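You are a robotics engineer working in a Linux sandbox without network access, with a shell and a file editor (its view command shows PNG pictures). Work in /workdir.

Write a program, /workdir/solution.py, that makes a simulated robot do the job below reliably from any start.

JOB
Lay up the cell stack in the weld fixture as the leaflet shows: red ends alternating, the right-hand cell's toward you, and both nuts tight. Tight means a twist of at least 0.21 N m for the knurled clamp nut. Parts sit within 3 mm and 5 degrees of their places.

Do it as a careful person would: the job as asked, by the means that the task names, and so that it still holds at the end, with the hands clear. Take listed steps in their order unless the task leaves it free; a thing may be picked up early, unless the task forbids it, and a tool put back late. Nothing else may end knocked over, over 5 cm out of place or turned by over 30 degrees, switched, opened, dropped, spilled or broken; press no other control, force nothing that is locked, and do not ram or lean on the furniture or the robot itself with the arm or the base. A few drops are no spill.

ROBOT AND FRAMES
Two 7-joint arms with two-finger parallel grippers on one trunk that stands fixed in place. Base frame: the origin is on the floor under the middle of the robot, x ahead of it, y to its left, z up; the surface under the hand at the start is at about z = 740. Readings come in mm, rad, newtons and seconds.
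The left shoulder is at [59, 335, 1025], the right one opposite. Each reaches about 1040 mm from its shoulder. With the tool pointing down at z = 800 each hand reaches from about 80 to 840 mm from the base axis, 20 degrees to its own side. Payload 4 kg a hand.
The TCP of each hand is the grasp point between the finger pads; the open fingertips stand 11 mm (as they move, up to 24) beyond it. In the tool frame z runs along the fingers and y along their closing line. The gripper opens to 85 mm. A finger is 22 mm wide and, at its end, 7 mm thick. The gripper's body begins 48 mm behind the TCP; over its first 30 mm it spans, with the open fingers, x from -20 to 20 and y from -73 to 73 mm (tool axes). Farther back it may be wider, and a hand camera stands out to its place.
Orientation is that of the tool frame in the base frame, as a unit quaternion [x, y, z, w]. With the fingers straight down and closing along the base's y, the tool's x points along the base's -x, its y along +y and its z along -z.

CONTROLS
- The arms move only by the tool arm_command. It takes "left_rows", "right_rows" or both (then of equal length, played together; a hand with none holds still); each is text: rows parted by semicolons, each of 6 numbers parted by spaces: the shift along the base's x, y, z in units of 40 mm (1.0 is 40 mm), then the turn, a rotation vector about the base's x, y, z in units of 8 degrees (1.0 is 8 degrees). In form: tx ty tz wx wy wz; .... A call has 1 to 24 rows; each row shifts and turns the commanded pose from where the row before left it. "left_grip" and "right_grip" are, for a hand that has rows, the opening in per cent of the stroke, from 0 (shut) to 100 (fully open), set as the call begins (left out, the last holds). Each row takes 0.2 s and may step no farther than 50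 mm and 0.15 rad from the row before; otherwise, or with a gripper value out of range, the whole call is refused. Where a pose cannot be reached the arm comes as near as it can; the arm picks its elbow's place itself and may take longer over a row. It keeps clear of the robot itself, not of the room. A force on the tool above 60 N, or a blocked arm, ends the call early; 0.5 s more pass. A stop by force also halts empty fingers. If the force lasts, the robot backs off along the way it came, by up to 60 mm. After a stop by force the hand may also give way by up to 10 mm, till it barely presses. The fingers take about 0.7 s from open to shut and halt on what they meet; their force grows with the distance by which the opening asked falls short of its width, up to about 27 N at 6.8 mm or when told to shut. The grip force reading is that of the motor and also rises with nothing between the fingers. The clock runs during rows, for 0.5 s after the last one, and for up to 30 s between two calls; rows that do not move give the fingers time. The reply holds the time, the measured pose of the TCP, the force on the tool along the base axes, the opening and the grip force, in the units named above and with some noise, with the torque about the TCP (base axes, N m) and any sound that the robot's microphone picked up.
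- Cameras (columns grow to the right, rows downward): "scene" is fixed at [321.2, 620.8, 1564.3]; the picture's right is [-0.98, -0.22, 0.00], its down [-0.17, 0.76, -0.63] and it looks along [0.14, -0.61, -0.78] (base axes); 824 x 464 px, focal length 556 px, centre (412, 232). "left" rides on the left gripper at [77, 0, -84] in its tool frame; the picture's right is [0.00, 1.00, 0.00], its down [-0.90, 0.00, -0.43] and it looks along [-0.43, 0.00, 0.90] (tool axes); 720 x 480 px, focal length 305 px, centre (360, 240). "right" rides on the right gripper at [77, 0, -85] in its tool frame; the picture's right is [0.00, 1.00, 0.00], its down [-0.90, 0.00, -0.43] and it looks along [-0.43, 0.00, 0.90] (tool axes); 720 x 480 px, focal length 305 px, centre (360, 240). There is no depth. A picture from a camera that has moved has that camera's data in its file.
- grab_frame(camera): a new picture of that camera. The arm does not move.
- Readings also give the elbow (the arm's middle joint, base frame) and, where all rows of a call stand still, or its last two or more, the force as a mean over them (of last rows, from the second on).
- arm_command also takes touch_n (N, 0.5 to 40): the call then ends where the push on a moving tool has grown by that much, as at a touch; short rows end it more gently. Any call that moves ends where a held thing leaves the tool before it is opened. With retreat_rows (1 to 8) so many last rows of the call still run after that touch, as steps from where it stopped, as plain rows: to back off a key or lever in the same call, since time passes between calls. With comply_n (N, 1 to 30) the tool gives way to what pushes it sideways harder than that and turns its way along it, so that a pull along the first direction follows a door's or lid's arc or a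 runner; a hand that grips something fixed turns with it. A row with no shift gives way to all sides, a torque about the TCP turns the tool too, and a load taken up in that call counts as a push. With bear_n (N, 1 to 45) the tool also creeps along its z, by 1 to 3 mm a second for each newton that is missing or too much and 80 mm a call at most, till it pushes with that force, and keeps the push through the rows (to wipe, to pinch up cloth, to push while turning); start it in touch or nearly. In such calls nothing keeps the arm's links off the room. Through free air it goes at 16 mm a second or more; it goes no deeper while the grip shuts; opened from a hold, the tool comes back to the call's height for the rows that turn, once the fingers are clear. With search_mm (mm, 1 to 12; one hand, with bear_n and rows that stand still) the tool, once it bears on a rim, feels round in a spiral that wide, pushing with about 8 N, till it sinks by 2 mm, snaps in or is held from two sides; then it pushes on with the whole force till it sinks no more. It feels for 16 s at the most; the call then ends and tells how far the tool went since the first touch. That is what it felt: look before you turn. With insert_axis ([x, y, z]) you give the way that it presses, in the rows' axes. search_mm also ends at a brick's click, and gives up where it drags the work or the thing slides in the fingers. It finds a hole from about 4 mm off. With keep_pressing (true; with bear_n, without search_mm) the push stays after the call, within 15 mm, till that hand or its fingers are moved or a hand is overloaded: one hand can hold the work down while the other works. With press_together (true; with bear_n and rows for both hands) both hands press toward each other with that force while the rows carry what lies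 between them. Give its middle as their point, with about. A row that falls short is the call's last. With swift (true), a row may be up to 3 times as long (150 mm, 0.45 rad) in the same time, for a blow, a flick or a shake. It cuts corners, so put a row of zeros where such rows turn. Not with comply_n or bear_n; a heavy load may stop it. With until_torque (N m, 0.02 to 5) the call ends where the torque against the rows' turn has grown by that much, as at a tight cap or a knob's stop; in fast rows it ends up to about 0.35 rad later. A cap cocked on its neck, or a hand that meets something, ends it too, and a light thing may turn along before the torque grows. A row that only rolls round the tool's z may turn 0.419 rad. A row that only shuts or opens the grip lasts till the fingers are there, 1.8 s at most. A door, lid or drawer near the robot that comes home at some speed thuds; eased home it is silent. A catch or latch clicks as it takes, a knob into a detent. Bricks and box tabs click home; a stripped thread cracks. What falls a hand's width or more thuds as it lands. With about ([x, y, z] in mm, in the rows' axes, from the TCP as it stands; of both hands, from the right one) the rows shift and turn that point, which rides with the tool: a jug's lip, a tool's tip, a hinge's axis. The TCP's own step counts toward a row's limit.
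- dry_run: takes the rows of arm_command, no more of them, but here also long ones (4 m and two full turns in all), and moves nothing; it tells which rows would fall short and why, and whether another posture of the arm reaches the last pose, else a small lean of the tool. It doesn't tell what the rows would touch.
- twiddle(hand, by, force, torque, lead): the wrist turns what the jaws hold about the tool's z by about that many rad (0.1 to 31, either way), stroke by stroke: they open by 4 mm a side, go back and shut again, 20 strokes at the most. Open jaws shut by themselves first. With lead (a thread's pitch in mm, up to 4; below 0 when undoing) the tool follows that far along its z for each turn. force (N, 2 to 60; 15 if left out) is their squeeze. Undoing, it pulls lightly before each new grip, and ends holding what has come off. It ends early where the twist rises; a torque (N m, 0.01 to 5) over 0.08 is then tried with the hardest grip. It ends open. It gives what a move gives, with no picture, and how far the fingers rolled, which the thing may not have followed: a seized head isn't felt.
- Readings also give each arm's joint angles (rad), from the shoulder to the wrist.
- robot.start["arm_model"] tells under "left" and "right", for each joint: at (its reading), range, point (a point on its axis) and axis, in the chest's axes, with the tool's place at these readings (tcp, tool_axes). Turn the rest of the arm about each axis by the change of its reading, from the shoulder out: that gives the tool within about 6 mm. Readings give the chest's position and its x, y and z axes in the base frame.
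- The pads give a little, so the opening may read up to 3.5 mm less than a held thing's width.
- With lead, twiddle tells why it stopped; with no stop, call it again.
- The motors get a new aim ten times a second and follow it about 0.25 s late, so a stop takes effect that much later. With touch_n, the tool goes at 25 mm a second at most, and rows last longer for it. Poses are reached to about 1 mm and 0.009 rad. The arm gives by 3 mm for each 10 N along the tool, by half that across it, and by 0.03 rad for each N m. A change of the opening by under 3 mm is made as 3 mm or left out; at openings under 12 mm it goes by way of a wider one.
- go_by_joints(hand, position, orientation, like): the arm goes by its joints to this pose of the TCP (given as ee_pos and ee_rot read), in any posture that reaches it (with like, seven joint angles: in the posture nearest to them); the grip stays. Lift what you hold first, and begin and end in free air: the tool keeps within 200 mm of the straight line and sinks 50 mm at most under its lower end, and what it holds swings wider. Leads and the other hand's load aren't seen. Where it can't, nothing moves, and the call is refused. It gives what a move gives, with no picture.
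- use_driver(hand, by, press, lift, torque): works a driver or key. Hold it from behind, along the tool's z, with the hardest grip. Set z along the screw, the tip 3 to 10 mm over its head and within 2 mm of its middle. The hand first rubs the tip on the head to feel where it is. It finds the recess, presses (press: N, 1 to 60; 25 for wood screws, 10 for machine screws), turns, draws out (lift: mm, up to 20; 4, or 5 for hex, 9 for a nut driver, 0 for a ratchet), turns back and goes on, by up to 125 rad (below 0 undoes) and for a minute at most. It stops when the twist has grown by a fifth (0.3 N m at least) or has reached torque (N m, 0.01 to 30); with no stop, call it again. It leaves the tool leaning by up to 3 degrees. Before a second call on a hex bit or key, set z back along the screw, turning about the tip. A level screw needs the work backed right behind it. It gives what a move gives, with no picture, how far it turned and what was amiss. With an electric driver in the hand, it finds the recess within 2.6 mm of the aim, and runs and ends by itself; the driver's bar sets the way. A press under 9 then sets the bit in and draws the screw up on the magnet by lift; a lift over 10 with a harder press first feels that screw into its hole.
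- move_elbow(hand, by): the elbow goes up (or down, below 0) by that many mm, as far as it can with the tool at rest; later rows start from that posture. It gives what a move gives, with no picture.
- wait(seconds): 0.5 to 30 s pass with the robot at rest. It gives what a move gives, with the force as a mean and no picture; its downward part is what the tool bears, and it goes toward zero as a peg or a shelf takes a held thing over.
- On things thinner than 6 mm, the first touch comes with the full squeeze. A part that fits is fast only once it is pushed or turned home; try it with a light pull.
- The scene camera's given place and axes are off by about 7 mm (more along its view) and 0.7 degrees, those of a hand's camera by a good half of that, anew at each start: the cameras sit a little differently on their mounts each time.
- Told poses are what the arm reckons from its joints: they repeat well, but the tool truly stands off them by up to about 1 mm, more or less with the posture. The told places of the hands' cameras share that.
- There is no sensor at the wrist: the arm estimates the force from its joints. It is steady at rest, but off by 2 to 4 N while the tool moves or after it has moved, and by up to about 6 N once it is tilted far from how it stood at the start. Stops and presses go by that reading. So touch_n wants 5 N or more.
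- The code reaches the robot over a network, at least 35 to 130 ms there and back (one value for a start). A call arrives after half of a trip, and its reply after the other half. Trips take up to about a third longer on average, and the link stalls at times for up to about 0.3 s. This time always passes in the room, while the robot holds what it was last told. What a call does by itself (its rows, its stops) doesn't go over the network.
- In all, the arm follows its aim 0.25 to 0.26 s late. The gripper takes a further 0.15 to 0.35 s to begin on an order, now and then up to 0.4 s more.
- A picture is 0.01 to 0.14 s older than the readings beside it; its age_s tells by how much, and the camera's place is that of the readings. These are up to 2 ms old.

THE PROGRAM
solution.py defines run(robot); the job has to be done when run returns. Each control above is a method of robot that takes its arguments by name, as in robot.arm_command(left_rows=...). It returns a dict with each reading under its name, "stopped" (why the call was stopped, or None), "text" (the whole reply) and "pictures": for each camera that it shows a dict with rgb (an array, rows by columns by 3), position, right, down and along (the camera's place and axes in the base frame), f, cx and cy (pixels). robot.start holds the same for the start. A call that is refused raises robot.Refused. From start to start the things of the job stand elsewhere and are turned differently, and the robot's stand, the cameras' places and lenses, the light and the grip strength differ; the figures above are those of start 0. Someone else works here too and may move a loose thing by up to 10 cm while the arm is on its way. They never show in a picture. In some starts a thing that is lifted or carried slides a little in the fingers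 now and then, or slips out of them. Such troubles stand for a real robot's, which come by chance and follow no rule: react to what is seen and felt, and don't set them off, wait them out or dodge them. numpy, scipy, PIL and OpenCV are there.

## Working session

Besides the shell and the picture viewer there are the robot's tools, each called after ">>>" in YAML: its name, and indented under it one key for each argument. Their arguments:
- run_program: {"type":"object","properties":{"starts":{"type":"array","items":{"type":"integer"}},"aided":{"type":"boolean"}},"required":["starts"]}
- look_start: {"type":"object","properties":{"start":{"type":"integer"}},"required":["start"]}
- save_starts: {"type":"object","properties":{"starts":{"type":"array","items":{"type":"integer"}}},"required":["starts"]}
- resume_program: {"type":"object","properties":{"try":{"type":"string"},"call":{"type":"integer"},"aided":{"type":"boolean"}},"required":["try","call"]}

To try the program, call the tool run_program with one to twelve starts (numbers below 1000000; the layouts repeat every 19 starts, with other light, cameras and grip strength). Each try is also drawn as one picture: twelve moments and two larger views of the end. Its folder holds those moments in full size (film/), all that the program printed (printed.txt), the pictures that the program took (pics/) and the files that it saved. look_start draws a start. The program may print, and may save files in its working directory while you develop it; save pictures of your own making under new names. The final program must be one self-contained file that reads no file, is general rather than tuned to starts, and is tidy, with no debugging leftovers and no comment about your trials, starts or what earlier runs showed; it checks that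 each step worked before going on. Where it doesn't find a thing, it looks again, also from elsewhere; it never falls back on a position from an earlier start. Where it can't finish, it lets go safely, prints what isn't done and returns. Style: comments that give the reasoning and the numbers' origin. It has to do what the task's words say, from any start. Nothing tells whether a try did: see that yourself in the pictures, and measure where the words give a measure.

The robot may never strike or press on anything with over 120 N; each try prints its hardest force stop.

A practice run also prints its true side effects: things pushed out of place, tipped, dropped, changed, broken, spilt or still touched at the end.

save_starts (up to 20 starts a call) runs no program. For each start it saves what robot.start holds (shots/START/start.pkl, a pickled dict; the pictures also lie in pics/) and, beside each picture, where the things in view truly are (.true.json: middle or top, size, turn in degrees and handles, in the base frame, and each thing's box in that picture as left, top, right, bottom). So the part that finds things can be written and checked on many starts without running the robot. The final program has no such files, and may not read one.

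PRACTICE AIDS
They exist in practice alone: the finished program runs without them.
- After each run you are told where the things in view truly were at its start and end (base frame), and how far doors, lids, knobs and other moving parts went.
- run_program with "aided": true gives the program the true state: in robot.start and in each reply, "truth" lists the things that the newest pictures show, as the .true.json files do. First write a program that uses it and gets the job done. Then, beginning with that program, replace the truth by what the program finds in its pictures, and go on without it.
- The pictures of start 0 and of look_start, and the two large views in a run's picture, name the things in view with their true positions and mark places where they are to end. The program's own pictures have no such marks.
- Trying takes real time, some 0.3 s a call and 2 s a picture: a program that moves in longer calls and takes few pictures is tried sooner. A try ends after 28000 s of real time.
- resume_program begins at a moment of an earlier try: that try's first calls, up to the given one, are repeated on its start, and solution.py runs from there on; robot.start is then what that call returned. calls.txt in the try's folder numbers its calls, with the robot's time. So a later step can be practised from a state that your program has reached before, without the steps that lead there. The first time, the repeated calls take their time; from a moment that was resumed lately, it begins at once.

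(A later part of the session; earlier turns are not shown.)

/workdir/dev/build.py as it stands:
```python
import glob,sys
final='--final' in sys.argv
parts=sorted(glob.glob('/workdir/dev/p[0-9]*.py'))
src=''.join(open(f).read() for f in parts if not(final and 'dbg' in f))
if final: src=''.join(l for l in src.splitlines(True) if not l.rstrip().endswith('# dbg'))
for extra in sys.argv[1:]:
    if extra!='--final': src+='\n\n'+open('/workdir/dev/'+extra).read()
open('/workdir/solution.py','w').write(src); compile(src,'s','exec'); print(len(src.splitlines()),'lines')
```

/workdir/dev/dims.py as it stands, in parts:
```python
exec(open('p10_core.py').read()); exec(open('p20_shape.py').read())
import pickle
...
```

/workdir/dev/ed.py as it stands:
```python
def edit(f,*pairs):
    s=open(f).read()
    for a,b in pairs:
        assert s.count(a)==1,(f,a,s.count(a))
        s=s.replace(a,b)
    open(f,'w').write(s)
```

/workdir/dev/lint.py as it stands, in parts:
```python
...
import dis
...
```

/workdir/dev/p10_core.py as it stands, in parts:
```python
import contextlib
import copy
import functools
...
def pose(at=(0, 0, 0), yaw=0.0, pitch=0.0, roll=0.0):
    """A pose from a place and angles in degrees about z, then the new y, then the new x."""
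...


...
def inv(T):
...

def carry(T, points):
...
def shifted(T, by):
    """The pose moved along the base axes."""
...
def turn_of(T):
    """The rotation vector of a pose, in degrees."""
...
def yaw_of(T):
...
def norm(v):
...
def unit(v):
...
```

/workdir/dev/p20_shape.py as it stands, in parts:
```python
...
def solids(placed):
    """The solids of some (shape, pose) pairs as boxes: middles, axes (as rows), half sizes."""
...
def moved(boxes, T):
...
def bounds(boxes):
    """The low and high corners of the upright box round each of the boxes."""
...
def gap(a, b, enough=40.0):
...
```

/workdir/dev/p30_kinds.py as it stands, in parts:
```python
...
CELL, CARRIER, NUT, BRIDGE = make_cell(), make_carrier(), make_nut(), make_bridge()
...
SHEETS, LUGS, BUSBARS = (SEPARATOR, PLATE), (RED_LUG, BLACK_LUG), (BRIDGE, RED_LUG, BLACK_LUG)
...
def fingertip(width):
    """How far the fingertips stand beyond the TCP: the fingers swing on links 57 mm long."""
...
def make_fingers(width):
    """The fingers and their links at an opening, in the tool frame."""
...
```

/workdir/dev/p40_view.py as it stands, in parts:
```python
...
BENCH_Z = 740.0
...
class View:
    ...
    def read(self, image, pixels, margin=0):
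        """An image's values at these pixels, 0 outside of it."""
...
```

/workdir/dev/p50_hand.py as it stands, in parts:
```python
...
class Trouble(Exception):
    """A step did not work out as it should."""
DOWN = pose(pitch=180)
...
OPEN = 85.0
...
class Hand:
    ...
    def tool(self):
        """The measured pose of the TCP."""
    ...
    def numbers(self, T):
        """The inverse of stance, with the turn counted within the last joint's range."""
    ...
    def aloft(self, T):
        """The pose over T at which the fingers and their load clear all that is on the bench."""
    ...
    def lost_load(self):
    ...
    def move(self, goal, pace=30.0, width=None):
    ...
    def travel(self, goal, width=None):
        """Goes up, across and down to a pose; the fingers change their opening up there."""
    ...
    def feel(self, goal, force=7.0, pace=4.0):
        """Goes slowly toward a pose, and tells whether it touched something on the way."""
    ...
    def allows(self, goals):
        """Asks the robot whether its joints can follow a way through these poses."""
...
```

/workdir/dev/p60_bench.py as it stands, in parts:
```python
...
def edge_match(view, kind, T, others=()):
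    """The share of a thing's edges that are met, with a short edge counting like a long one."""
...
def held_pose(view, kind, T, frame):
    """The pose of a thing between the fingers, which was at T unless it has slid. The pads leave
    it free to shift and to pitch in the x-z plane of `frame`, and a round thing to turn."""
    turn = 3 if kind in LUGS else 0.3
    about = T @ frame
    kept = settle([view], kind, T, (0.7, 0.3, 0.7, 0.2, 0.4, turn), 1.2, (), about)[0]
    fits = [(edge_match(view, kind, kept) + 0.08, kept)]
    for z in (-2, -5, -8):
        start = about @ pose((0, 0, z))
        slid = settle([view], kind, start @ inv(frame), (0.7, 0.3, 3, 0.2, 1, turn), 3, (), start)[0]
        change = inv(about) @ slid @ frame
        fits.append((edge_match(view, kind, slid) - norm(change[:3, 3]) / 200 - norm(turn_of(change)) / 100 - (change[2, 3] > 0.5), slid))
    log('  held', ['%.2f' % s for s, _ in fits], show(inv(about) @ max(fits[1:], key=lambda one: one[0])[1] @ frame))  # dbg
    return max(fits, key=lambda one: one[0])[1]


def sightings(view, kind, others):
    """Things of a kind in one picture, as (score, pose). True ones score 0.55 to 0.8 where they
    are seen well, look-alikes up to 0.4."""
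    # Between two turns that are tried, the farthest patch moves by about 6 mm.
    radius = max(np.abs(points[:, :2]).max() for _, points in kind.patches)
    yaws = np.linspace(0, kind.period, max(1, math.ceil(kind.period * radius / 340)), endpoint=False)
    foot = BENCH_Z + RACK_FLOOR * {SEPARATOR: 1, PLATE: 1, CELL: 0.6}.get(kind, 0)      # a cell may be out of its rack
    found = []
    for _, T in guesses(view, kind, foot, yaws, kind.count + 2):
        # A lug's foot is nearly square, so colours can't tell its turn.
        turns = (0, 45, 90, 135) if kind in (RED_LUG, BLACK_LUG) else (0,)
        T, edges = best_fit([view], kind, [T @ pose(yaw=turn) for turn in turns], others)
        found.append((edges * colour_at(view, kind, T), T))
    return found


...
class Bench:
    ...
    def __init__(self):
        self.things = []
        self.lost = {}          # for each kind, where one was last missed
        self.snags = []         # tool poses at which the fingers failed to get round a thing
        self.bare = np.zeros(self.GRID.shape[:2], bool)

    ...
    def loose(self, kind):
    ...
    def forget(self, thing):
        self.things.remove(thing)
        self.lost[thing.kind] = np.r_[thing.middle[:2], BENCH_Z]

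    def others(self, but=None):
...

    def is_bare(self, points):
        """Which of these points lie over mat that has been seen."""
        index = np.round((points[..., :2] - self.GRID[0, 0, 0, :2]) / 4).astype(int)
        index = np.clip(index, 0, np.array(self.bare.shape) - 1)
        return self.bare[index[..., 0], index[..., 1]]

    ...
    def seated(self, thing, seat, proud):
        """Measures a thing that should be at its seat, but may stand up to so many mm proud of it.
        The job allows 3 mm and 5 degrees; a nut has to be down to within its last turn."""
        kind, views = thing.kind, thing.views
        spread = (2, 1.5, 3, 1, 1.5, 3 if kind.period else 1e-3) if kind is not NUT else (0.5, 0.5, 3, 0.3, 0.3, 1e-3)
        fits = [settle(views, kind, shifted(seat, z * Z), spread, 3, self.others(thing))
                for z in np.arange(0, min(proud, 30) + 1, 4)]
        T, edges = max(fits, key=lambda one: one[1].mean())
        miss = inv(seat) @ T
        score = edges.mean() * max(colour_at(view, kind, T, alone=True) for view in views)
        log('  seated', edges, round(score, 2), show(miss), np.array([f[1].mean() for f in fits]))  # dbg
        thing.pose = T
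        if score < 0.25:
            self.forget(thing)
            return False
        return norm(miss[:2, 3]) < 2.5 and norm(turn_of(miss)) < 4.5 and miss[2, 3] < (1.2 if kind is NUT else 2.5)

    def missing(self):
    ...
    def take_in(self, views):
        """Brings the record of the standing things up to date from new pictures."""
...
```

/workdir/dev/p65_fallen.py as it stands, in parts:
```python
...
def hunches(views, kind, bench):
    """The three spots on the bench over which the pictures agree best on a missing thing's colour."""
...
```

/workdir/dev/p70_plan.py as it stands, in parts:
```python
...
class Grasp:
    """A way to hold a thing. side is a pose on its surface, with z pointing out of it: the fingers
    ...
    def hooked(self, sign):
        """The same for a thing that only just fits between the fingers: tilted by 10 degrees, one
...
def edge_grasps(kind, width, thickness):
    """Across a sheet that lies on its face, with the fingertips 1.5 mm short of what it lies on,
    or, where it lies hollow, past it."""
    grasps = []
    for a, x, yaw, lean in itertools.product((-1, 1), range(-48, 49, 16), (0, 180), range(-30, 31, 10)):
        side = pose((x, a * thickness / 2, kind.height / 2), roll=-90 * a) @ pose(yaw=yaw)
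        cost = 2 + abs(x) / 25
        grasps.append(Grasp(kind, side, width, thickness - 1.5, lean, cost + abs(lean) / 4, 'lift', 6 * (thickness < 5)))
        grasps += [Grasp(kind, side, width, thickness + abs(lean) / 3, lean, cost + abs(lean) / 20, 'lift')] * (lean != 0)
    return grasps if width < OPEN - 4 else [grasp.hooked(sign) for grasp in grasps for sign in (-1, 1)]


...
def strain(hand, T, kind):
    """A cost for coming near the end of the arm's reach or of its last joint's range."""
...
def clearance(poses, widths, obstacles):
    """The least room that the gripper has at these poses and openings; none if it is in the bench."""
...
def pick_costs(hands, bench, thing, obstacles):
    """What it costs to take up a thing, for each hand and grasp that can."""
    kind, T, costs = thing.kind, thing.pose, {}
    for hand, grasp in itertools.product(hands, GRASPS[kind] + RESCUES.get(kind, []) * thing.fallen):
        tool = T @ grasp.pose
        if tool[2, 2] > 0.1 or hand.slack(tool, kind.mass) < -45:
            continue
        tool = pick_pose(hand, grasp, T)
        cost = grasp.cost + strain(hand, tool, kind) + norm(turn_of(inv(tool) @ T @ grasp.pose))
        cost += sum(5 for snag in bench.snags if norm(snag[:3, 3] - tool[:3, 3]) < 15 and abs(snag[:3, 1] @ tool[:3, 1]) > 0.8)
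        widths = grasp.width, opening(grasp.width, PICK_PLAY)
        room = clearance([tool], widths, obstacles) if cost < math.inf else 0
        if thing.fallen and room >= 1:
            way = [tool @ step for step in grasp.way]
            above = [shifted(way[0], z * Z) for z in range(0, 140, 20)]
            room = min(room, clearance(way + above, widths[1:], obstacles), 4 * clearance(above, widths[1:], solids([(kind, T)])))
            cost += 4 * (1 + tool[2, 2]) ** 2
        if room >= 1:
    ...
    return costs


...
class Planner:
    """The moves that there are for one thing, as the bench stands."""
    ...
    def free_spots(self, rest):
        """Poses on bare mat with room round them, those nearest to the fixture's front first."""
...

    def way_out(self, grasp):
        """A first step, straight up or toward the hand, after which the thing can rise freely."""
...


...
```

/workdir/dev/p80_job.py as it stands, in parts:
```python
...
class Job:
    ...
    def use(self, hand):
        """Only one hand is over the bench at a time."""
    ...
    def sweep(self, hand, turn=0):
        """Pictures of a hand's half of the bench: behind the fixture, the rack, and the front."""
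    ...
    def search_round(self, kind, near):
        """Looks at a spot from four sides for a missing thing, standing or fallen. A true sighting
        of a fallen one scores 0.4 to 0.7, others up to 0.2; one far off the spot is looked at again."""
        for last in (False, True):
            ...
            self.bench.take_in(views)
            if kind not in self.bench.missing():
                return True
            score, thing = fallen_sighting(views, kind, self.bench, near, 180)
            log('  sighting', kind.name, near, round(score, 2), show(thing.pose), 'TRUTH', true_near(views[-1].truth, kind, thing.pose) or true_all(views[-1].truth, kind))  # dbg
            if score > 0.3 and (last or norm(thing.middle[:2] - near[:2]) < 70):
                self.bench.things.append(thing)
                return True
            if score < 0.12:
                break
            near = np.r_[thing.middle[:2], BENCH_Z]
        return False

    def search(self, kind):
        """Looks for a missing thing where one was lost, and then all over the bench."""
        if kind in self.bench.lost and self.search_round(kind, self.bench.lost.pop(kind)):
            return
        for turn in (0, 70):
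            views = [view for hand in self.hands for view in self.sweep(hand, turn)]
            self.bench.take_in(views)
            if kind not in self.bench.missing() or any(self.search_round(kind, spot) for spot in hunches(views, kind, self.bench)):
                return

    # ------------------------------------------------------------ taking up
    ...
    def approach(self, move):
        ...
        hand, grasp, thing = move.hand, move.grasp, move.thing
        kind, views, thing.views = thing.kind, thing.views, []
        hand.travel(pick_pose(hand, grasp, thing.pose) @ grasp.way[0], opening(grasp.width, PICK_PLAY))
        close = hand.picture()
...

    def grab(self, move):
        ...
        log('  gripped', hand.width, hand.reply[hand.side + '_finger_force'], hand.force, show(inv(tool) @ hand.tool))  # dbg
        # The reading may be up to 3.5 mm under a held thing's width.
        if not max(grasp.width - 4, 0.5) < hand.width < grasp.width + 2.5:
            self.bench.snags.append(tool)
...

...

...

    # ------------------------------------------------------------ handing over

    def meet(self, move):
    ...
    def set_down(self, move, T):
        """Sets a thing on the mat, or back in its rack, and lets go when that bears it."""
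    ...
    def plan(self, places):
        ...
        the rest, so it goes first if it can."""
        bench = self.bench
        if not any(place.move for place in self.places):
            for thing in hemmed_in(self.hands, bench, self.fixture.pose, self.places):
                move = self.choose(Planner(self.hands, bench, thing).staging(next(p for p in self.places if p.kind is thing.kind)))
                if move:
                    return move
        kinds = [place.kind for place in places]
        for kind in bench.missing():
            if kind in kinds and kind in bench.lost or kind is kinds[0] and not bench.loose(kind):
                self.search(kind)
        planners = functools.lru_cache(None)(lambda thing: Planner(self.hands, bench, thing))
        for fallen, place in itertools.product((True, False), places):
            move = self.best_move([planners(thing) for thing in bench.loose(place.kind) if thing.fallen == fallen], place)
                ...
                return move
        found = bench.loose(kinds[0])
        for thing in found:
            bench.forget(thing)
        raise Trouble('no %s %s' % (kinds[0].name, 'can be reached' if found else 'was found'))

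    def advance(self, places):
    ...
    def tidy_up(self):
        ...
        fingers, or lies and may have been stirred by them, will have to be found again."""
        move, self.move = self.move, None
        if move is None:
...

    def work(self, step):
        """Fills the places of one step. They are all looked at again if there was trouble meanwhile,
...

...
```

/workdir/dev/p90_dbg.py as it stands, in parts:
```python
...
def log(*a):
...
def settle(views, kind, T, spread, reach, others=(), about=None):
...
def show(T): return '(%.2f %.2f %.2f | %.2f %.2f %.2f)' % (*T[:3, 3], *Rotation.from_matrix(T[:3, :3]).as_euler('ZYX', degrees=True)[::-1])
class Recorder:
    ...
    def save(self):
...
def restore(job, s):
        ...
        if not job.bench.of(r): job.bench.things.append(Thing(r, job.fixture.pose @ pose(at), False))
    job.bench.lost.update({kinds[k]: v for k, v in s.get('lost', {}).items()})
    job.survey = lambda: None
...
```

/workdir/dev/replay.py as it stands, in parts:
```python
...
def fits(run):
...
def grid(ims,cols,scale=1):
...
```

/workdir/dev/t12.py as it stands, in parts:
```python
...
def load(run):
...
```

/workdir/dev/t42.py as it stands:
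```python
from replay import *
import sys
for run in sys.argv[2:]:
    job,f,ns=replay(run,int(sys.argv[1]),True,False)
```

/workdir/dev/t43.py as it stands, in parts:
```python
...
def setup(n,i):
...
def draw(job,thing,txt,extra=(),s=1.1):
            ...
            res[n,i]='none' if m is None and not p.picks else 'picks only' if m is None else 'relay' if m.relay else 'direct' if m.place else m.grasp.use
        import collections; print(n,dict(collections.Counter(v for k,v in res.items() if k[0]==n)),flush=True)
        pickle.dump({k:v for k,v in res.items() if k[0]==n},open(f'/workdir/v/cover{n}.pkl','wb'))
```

View /workdir/v/m.png

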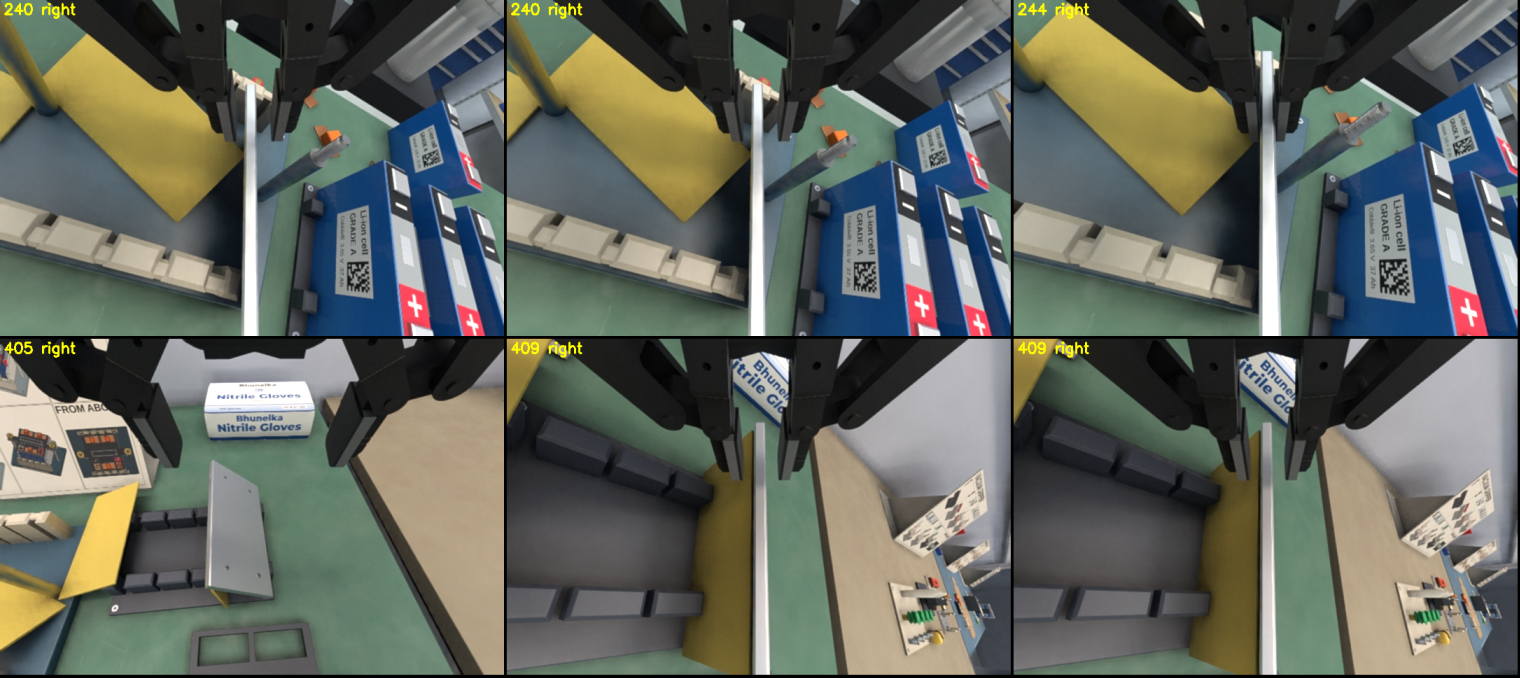

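```bash
cd /workdir/dev; python3 - <<'E'
from ed import edit
edit('p10_core.py',("import contextlib\n","import collections\nimport contextlib\n"))
edit('p60_bench.py',
("self.lost = {}          # for each kind, where one was last missed","self.lost = collections.defaultdict(list)       # for each kind, where some were missed"),
("        self.lost[thing.kind] = np.r_[thing.middle[:2], BENCH_Z]\n",'''        self.lost[thing.kind].append(np.r_[thing.middle[:2], BENCH_Z])

    def stir(self, thing):
        """When a thing is moved, the pictures of it and of what has fallen against it are out of date."""
        for other in self.things:
            if other is thing or other.fallen and gap(solids([(thing.kind, thing.pose)]), solids([(other.kind, other.pose)])) < 4:
                other.views = []
'''))
s=open('p60_bench.py').read()
a=s.index("    fits = [(edge_match(view, kind, kept) + 0.08, kept)]"); b=s.index("def sightings")
s=s[:a]+'''    fits = [(edge_match(view, kind, kept) + 0.08, kept)]

    def slide(z, pitch, spread, reach, per_mm):
        start = about @ pose((0, 0, z), pitch=pitch)
        slid = settle([view], kind, start @ inv(frame), spread, reach, (), start)[0]
        change = inv(about) @ slid @ frame
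        cost = per_mm * (norm(change[:3, 3]) + 2 * norm(turn_of(change)))
        fits.append((edge_match(view, kind, slid) - cost - (change[2, 3] > 0.5), slid))

    for z in (-2, -5, -8):
        slide(z, 0, (0.7, 0.3, 3, 0.2, 1, turn), 3, 0.005)
    # A right fit meets half of the edges or more. If none does, the thing has swung far.
    if max(score for score, _ in fits) < 0.35:
        for z, pitch in itertools.product((-2, -9, -16), range(-28, 29, 7)):
            slide(z, pitch, (3, 0.3, 4, 0.2, 4, turn), 5, 0.002)
    log('  held', ['%.2f' % s for s, _ in fits], show(inv(about) @ max(fits[1:], key=lambda one: one[0])[1] @ frame))  # dbg
    return max(fits, key=lambda one: one[0])[1]


'''+s[b:]
open('p60_bench.py','w').write(s)
edit('p70_plan.py',
('''    def way_out(self, grasp):''','''    def pushes(self):
        """(cost, hand, opening, first and last tool pose) for pushing it toward the open mat with the
        fingers' narrow side. What lies high up is pushed only till it juts out, lest it fall."""
        middle, bulk = self.thing.middle, solids([(self.kind, self.thing.pose)])
        foot, touch = bounds(bulk)[0][:, 2].min(), min(gap(bulk, self.obstacles), 0) - 2.5
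        rest = shifted(self.thing.pose, -np.r_[middle[:2], foot])
        spots = np.array([T[:3, 3] for T in self.free_spots(rest)]).reshape(-1, 3) - rest[:3, 3]
        found = []
        for yaw in [*range(0, 360, 45), *yaw_of(self.thing.pose) + np.arange(0, 360, 90)]:
            frame = pose(middle, yaw)
            low, high = bounds(moved(bulk, inv(frame)))
            width, behind = 45 * (high[:, 1].max() - low[:, 1].min() > 70), low[:, 0].min() - 18
            blocked = False
            for far in range(40, 41 if foot > BENCH_Z + 30 else 201, 40):
                blocked = blocked or min(gap(moved(bulk, pose(frame[:3, 0] * (far - n) + 1.5 * Z)), self.obstacles) for n in (0, 25)) < touch
                left = np.linalg.norm((spots - carry(frame, (far, 0, 0)))[:, :2], axis=1).min(initial=400)
                for hand, turn, lean in itertools.product(self.hands, (0, 180), (0, 20, -20)) if far == 40 or not blocked else ():
                    for z in np.arange(max(BENCH_Z + 2 + abs(lean) / 5 - middle[2], -26), 1, 6):
                        tools = [frame @ pose((x, 0, z), turn, lean) @ DOWN @ pose(-fingertip(width) * Z)
                                 for x in np.linspace(behind, behind + far + 7, 2 + far // 20)]
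                        above = [shifted(tools[0], up * Z) for up in range(0, 140, 20)]
                        cost = (left / 30 + far / 200 + 6 * blocked + abs(lean) / 20 + 5 * self.bench.snags_at(tools[0])
                                + max(strain(hand, T, self.kind) for T in (tools[0], tools[-1])))
                        if cost < math.inf and clearance(above, (width,), bulk) > 2 < clearance(tools + above, (width,), self.obstacles):
                            found.append((cost, hand, width, tools[0], tools[-1]))
                            break
        return sorted(found, key=lambda one: one[0])

    def way_out(self, grasp):'''),
("        cost += sum(5 for snag in bench.snags if norm(snag[:3, 3] - tool[:3, 3]) < 15 and abs(snag[:3, 1] @ tool[:3, 1]) > 0.8)\n","        cost += 5 * bench.snags_at(tool)\n"))
edit('p60_bench.py',
('''    def is_bare(self''','''    def snags_at(self, tool):
        return sum(1 for snag in self.snags if norm(snag[:3, 3] - tool[:3, 3]) < 15 and abs(snag[:3, 1] @ tool[:3, 1]) > 0.8)

    def is_bare(self'''))
edit('p80_job.py',
("scores 0.4 to 0.7, others up to 0.2","scores 0.3 to 0.6, others up to 0.2"),
("if score > 0.3 and (last","if score > 0.26 and (last"),
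('''        if kind in self.bench.lost and self.search_round(kind, self.bench.lost.pop(kind)):
            return
        for turn in (0, 70):
            views = [view for hand in self.hands for view in self.sweep(hand, turn)]
            self.bench.take_in(views)
            if kind not in self.bench.missing() or any(self.search_round(kind, spot) for spot in hunches(views, kind, self.bench)):
                return
''','''        bench = self.bench
        while bench.lost[kind] and kind in bench.missing():
            self.search_round(kind, bench.lost[kind].pop())
        for turn in (0, 70):
            if kind in bench.missing():
                views = [view for hand in self.hands for view in self.sweep(hand, turn)]
                bench.take_in(views)
                for spot in hunches(views, kind, bench):
                    if kind in bench.missing():
                        self.search_round(kind, spot)
        bench.lost[kind].clear()
'''),
('''            if kind not in self.bench.missing():
                return True
            score''','''            if kind not in self.bench.missing():
                return
            score'''),
('''                self.bench.things.append(thing)
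                return True
            if score < 0.12:
                break
            near = np.r_[thing.middle[:2], BENCH_Z]
        return False
''','''                self.bench.things.append(thing)
                return
            if score < 0.15:
                return
            near = np.r_[thing.middle[:2], BENCH_Z]
'''),
('''        kind, views, thing.views = thing.kind, thing.views, []
''','''        kind, views = thing.kind, thing.views
        self.bench.stir(thing)
'''),
('''        # The reading may be up to 3.5 mm under a held thing's width.
        if not max(grasp.width - 4, 0.5) < hand.width < grasp.width + 2.5:''','''        # On these hard things the pads give by 1 mm at the most; a bridge may also turn between them.
        if not -(4 if thing.kind is BRIDGE else 2) < hand.width - grasp.width < 2.5:'''),
('''    # ------------------------------------------------------------ handing over
''','''    def shove(self, thing):
        """Pushes a thing that the fingers can't get round, if there is a way to."""
        for cost, hand, width, first, last in Planner(self.hands, self.bench, thing).pushes()[:12]:
            self.use(hand)
            if hand.allows([hand.aloft(first), first, last, hand.aloft(last)]):
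                log('SHOVE', thing.kind.name, hand.side, round(cost, 1), width, hand.numbers(first), hand.numbers(last))  # dbg
                self.bench.snags.append(first)
                self.bench.stir(thing)
                hand.travel(shifted(first, 30 * Z), width)
                if not hand.feel(first):
                    hand.feel(last, 14 + 10 * thing.kind.mass)
                log('  shoved', hand.reply['stopped'], hand.numbers(hand.aim), hand.force)  # dbg
                thing.pose = shifted(thing.pose, (hand.aim - first)[:3, 3] * (1, 1, 0))
                hand.move(shifted(hand.aim, 6 * unit((first - last)[:3, 3])), 8.0)
                hand.move(hand.aloft(hand.aim), 15.0)
                return

    # ------------------------------------------------------------ handing over
'''),
("if kind in kinds and kind in bench.lost or","if kind in kinds and bench.lost[kind] or"),
('''        found = bench.loose(kinds[0])
        for thing in found:
            bench.forget(thing)
        raise Trouble('no %s %s' % (kinds[0].name, 'can be reached' if found else 'was found'))
''','''        found = sorted((thing for kind in kinds for thing in bench.loose(kind)), key=lambda thing: -thing.fallen * thing.middle[2])
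        if not found:
            raise Trouble('no %s was found' % kinds[0].name)
        if found[0].fallen or found[0].kind not in SHEETS:
            self.shove(found[0])
        bench.forget(found[0])
        raise Trouble('the %s could not be taken as it lay' % found[0].kind.name)
'''))
s=open('p80_job.py').read()
a=s.index("        move, self.move = self.move, None"); b=s.index("    def work(self")
s=s[:a]+'''        hand, move, self.move = self.busy, self.move, None
        if hand.load and not hand.lost_load():
            with contextlib.suppress(Trouble):
                self.set_down(move, move.origin)
        if hand.load and not hand.lost_load():
            raise Trouble('the %s could not be put down' % hand.load.kind.name)
        if hand.load:
            hand.load.pose = hand.tool @ inv(hand.hold)
        for thing in [thing for thing in self.bench.things if thing is hand.load or thing.fallen and not thing.views]:
            self.bench.forget(thing)
        hand.load = None

'''+s[b:]
open('p80_job.py','w').write(s)
edit('p90_dbg.py',("job.bench.lost.update({kinds[k]: v for k, v in s.get('lost', {}).items()})","job.bench.lost.update({kinds[k]: v if isinstance(v, list) else [v] for k, v in s.get('lost', {}).items() if len(v)})"))
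E
cat > t48.py <<'E'
from t43 import *
ims=[]
for n in map(int,sys.argv[1:]):
    for (n,i),v in pickle.load(open(f'/workdir/v/cover{n}.pkl','rb')).items():
        if v in('none','picks only') and len(ims)<24:
            job,thing=setup(n,i); t=time.time(); P=Planner(job.hands,job.bench,thing).pushes(); txt='%d/%d'%(n,i); ex=[]
            if P:
                c,h,w,a,b=P[0]; txt+=' %s c%.1f d%s'%(h.side[0],c,np.round((b-a)[:2,3]).astype(int)); ex=[(make_fingers(w),a,(0,200,0))]
            else: txt+=' NO PUSH'
            print(txt,len(P),'%.0fs'%(time.time()-t),flush=True); ims.append(draw(job,thing,txt,ex,.9))
save('../v/m%s.png'%sys.argv[1],grid(ims,6,.95))
E
python3 t48.py 1 0 2 3 4 > /tmp/o1 & python3 t48.py 5 6 > /tmp/o2; wait; paste /tmp/o1 /tmp/o2
```

```text
1/1 r c13.8 d[47  0] 64 4s	5/0 r c13.5 d[47  0] 67 3s
1/3 NO PUSH 0 6s	5/3 l c6.7 d[-207    0] 54 5s
1/11 r c13.3 d[-33  33] 6 2s	5/8 l c14.3 d[-47   0] 8 3s
1/18 r c13.8 d[47  0] 59 4s	5/10 r c11.4 d[-47   0] 97 4s
1/30 r c13.8 d[47  0] 59 4s	5/14 l c14.5 d[-47   0] 14 5s
1/31 NO PUSH 0 3s	5/15 l c6.8 d[-207    0] 50 5s
1/32 NO PUSH 0 3s	5/17 l c13.7 d[  0 -47] 6 2s
1/34 r c19.7 d[ 0 47] 6 3s	5/20 NO PUSH 0 5s
1/35 NO PUSH 0 4s	5/21 l c6.7 d[-207    0] 56 5s
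1/39 r c12.8 d[-33  33] 12 3s	5/22 r c12.8 d[47  0] 78 3s
0/5 r c14.5 d[47  0] 8 6s	5/24 r c12.2 d[47  0] 8 3s
2/16 r c19.7 d[ 0 47] 12 3s	5/25 NO PUSH 0 3s
2/39 r c13.4 d[ 0 47] 12 4s	5/28 l c2.0 d[-127    0] 38 3s
3/10 NO PUSH 0 5s	5/29 NO PUSH 0 7s
3/33 r c10.5 d[47  0] 16 7s	5/34 l c6.5 d[-47   0] 12 4s
3/34 r c13.4 d[-47  -4] 10 3s	5/36 l c7.1 d[47  0] 20 2s
3/35 r c19.7 d[ 0 47] 16 3s	6/0 l c21.1 d[47  0] 4 1s
3/36 r c19.7 d[ 0 47] 8 4s	6/6 r c13.5 d[47  0] 66 3s
4/19 r c13.5 d[47  0] 16 6s	6/14 l c8.4 d[-47   0] 26 3s
	6/15 l c10.2 d[-47   2] 116 6s
	6/16 r c7.6 d[47  0] 26 2s
	6/17 r c8.0 d[-33  33] 102 5s
	6/18 r c13.5 d[47  0] 62 3s
	6/21 l c9.0 d[-127   -1] 112 6s
```

```bash
cd /workdir/v; python3 -c "
import cv2,numpy as np
a=cv2.imread('m1.png');b=cv2.imread('m5.png'); cv2.imwrite('m.png',a)"
```

```text
(no output)
```

View /workdir/v/m1.png

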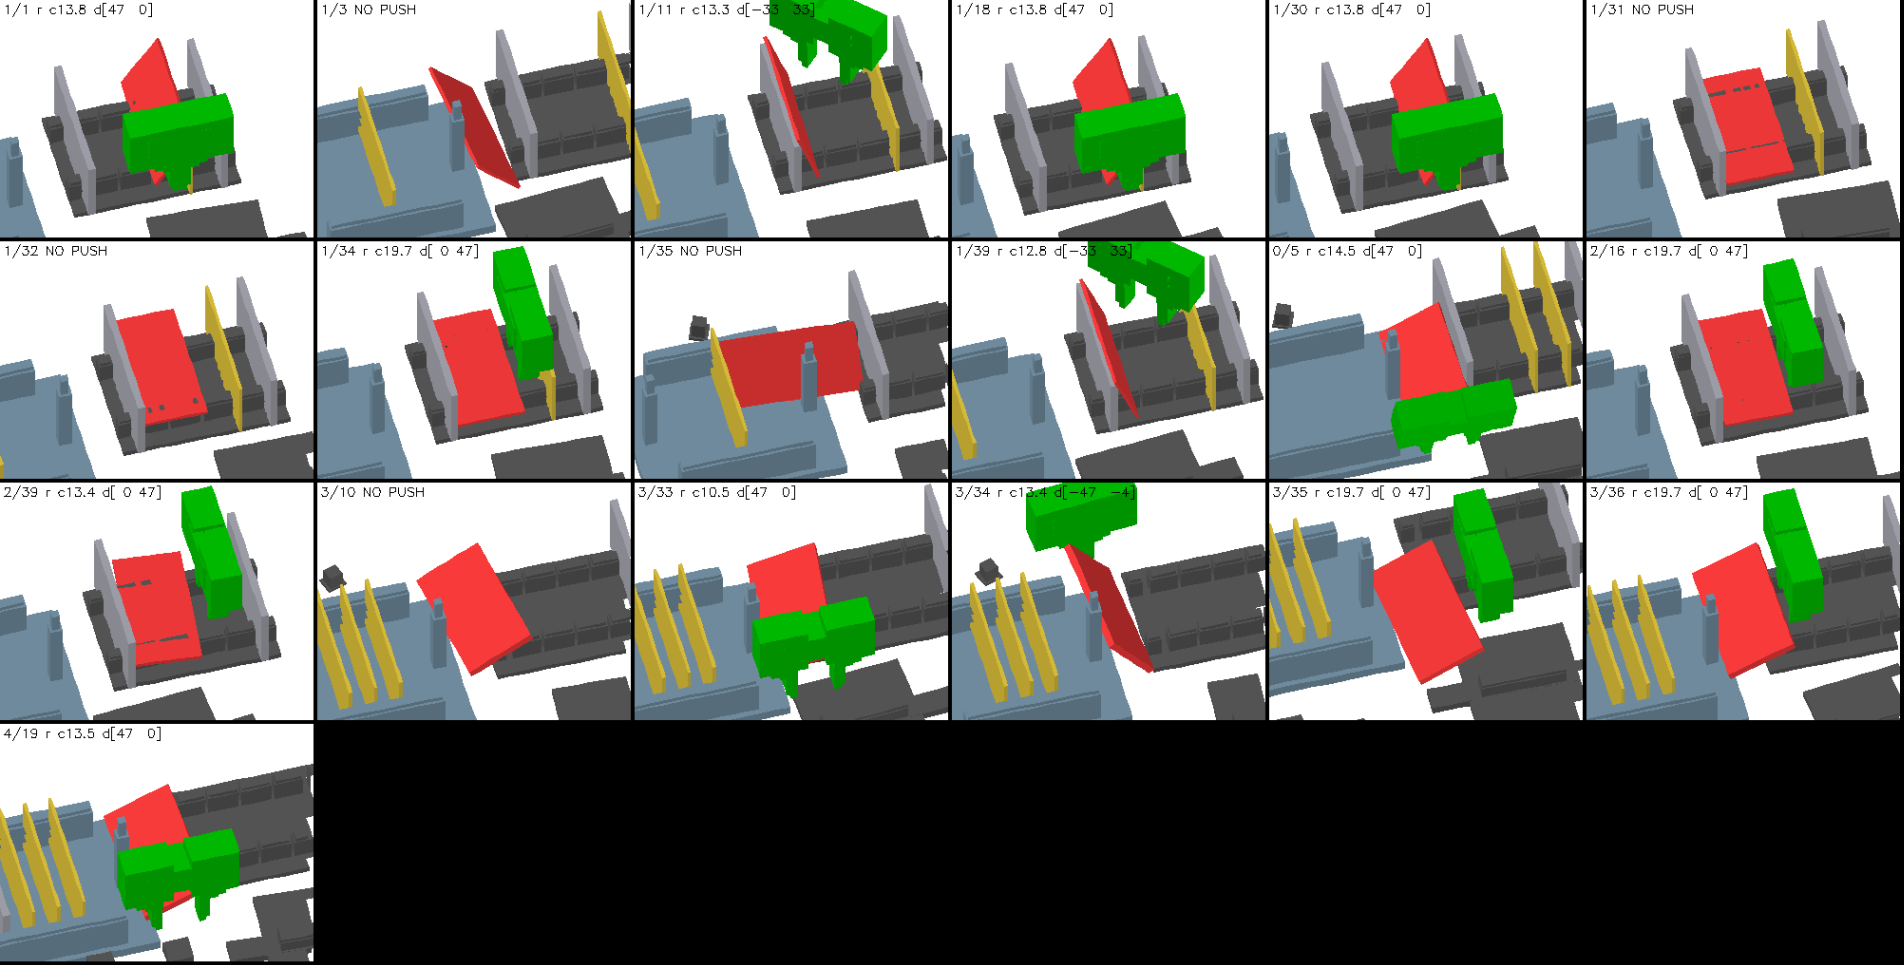

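```bash
cd /workdir/dev; python3 - <<'E'
from ed import edit
edit('p70_plan.py',
('''    return grasps if width < OPEN - 4 else [grasp.hooked(sign) for grasp in grasps for sign in (-1, 1)]
''','''        # Where one edge is propped up, the tool stays more upright, so as not to dig in at the other.
        for roll in (-24, -14, 14, 24) * (abs(lean) < 25):
            sine, cosine = math.sin(math.radians(abs(roll))), math.cos(math.radians(roll))
            high = width * sine + thickness * cosine
            grasps.append(Grasp(kind, side @ pose(-thickness / 2 * Z, roll=roll) @ pose(high / 2 * Z),
                                width * cosine + thickness * sine, high - 1.5, lean, cost + 2 + abs(lean) / 10, 'lift', 3))
    return [one for grasp in grasps for one in ([grasp] if grasp.width < OPEN - 4 else map(grasp.hooked, (-1, 1)))]
'''))
s=open('p70_plan.py').read()
a=s.index("    def pushes(self)"); b=s.index("    def way_out")
s=s[:a]+'''    def pushers(self, frame, far):
        """(cost, hand, opening, first and last tool pose) for pushing it so far along a frame's x.
        The fingers' narrow sides push, as low as they can; for a wide thing they are apart."""
        bulk = solids([(self.kind, self.thing.pose)])
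        low, high = bounds(moved(bulk, inv(frame)))
        width, behind = 45 * (high[:, 1].max() - low[:, 1].min() > 70), low[:, 0].min() - 18
        for hand, turn, lean in itertools.product(self.hands, (0, 180), (0, 20, -20)):
            for z, back in itertools.product(np.arange(max(BENCH_Z + 2 + abs(lean) / 5 - frame[2, 3], -26), 1, 6), (0, 20)):
                tools = [frame @ pose((x, 0, z), turn, lean) @ DOWN @ pose(-fingertip(width) * Z)
                         for x in np.linspace(behind - back, behind + far + 7, 3 + far // 20)]
                above = [shifted(tools[0], up * Z) for up in range(0, 140, 20)]
                cost = abs(lean) / 20 + 5 * self.bench.snags_at(tools[0]) + max(strain(hand, tools[n], NUT) for n in (0, -1))
                if cost < math.inf and min(clearance(above, (width,), bulk), clearance(tools + above, (width,), self.obstacles)) > 2:
                    yield cost, hand, width, tools[0], tools[-1]
                    break

    def pushes(self):
        """Pushes toward the open mat, best first. What lies high up is pushed only till it juts out."""
        middle, bulk = self.thing.middle, solids([(self.kind, self.thing.pose)])
        foot, touch = bounds(bulk)[0][:, 2].min(), min(gap(bulk, self.obstacles), 0) - 2.5
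        rest = shifted(self.thing.pose, -np.r_[middle[:2], foot])
        spots = np.array([carry(T, (0, 0, self.kind.height / 2)) for T in self.free_spots(rest)]).reshape(-1, 3)
        found = []
        for yaw in [*range(0, 360, 45), *yaw_of(self.thing.pose) + np.arange(0, 360, 90)]:
            frame, blocked = pose(middle, yaw), False
            for far in range(40, 41 if foot > BENCH_Z + 30 else 201, 40):
                blocked = min(gap(moved(bulk, pose(frame[:3, 0] * (far - n) + 1.5 * Z)), self.obstacles) for n in (0, 25)) < touch
                if blocked and far > 40:
                    break
                left = np.linalg.norm((spots - carry(frame, (far, 0, 0)))[:, :2], axis=1).min(initial=400)
                found += [(cost + left / 30 + far * (1 + 3 * max(frame[0, 0], 0)) / 200 + 6 * blocked, *push)
                          for cost, *push in self.pushers(frame, far)]
                if blocked:
                    break
        return sorted(found, key=lambda one: one[0])

'''+s[b:]
open('p70_plan.py','w').write(s)
E
(python3 t43.py 3 1 > /tmp/o1;  python3 t48.py 3 1 >> /tmp/o1) & (python3 t43.py 4 0 2 > /tmp/o2; python3 t48.py 5 6 >> /tmp/o2); wait; cat /tmp/o1 /tmp/o2
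```

```text
Still running in the background as job /tmp/bash_jobs.1000/01685446fd34 (pid 32354).
```

```bash
cat /tmp/bash_jobs.1000/01685446fd34/stdout /tmp/bash_jobs.1000/01685446fd34/stderr; cd /workdir/dev; sed -i "s/^DROP = dict(kinds=.*/DROP = dict(kinds={'separator': 1, 'pressure plate': 1, 'cell': 1}, steps=2, seed=0, left=None, rng=None)/" x_drop.py; python3 build.py; python3 lint.py; timeout 500 python3 t42.py 90 020_start8 | tail -5; python3 build.py x_drop.py
```

```text
3 {'relay': 14, 'direct': 24, 'picks only': 1, 'none': 1}
1 {'relay': 16, 'none': 10, 'direct': 14}
3/34 r c12.7 d[-87  -8] 11 10s
3/35 r c19.7 d[ 0 47] 16 8s
1/1 r c14.4 d[47  0] 92 11s
1/3 NO PUSH 0 15s
1/11 r c14.2 d[-33  33] 6 7s
1/18 r c14.4 d[47  0] 83 10s
1/30 r c14.3 d[-47   0] 83 10s
1/31 NO PUSH 0 6s
1/32 NO PUSH 0 6s
1/34 r c19.7 d[ 0 47] 6 6s
1/35 NO PUSH 0 8s
1/39 r c13.4 d[-33  33] 12 10s
4 {'relay': 20, 'direct': 20}
0 {'direct': 16, 'relay': 23, 'none': 1}
2 {'relay': 11, 'direct': 27, 'none': 2}
5/0 r c14.0 d[ 33 -33] 88 5s
5/3 l c6.2 d[-207    0] 66 15s
5/8 l c16.3 d[-33  33] 10 7s
5/10 r c10.5 d[-47   0] 113 7s
5/14 l c17.2 d[-47   0] 14 11s
5/15 l c6.3 d[-207    0] 62 15s
5/17 r c13.7 d[  0 -47] 6 4s
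5/20 NO PUSH 0 13s
5/21 l c6.3 d[-207    0] 68 17s
5/22 l c13.6 d[-33 -33] 82 7s
5/24 l c13.3 d[-67   0] 16 9s
5/25 l c11.9 d[-87   0] 12 8s
5/28 l c1.8 d[-127    0] 46 11s
5/29 NO PUSH 0 19s
5/34 l c8.3 d[-47   0] 20 9s
5/36 l c7.8 d[47  0] 26 6s
6/0 l c14.8 d[ -1 107] 7 5s
6/6 r c13.5 d[-47   0] 74 6s
6/14 l c10.4 d[-47   0] 36 8s
6/15 l c9.7 d[-127    4] 140 15s
6/16 l c8.8 d[67  0] 46 5s
6/17 r c10.0 d[-167    0] 158 13s
6/18 r c13.5 d[-47   0] 68 6s
6/21 l c9.0 d[-127   -1] 176 16s
2308 lines
unused run
unused restore
unused __getattr__
[52 124s]   held ['0.83', '0.75', '0.75', '0.74'] (0.82 -0.03 -0.48 | -0.01 -0.07 0.04)
[52 124s]   in hand (0.76 -0.03 -0.13 | -0.01 -0.01 0.05) w 24.1
[52 124s]   TRUTH gauge off [-1.35 -0.67  0.59] tilt 0 mine 0.1
[54 128s]   set down (0.25 -0.93 -0.77 | -0.08 0.04 0.27) [-0.4  0.1  4.3]
[57 131s] middle separator   right cost 0.7 place side [ 0  0 80  0  0  0] w 3 depth 22.0 lean 18 (691.25 -285.47 744.95 | -1.98 -0.07 -0.09) -> (646.62 -65.00 754.00 | 0.00 0.00 -0.08)
2335 linesDIVERGED at 60 grab_frame arm_command
```

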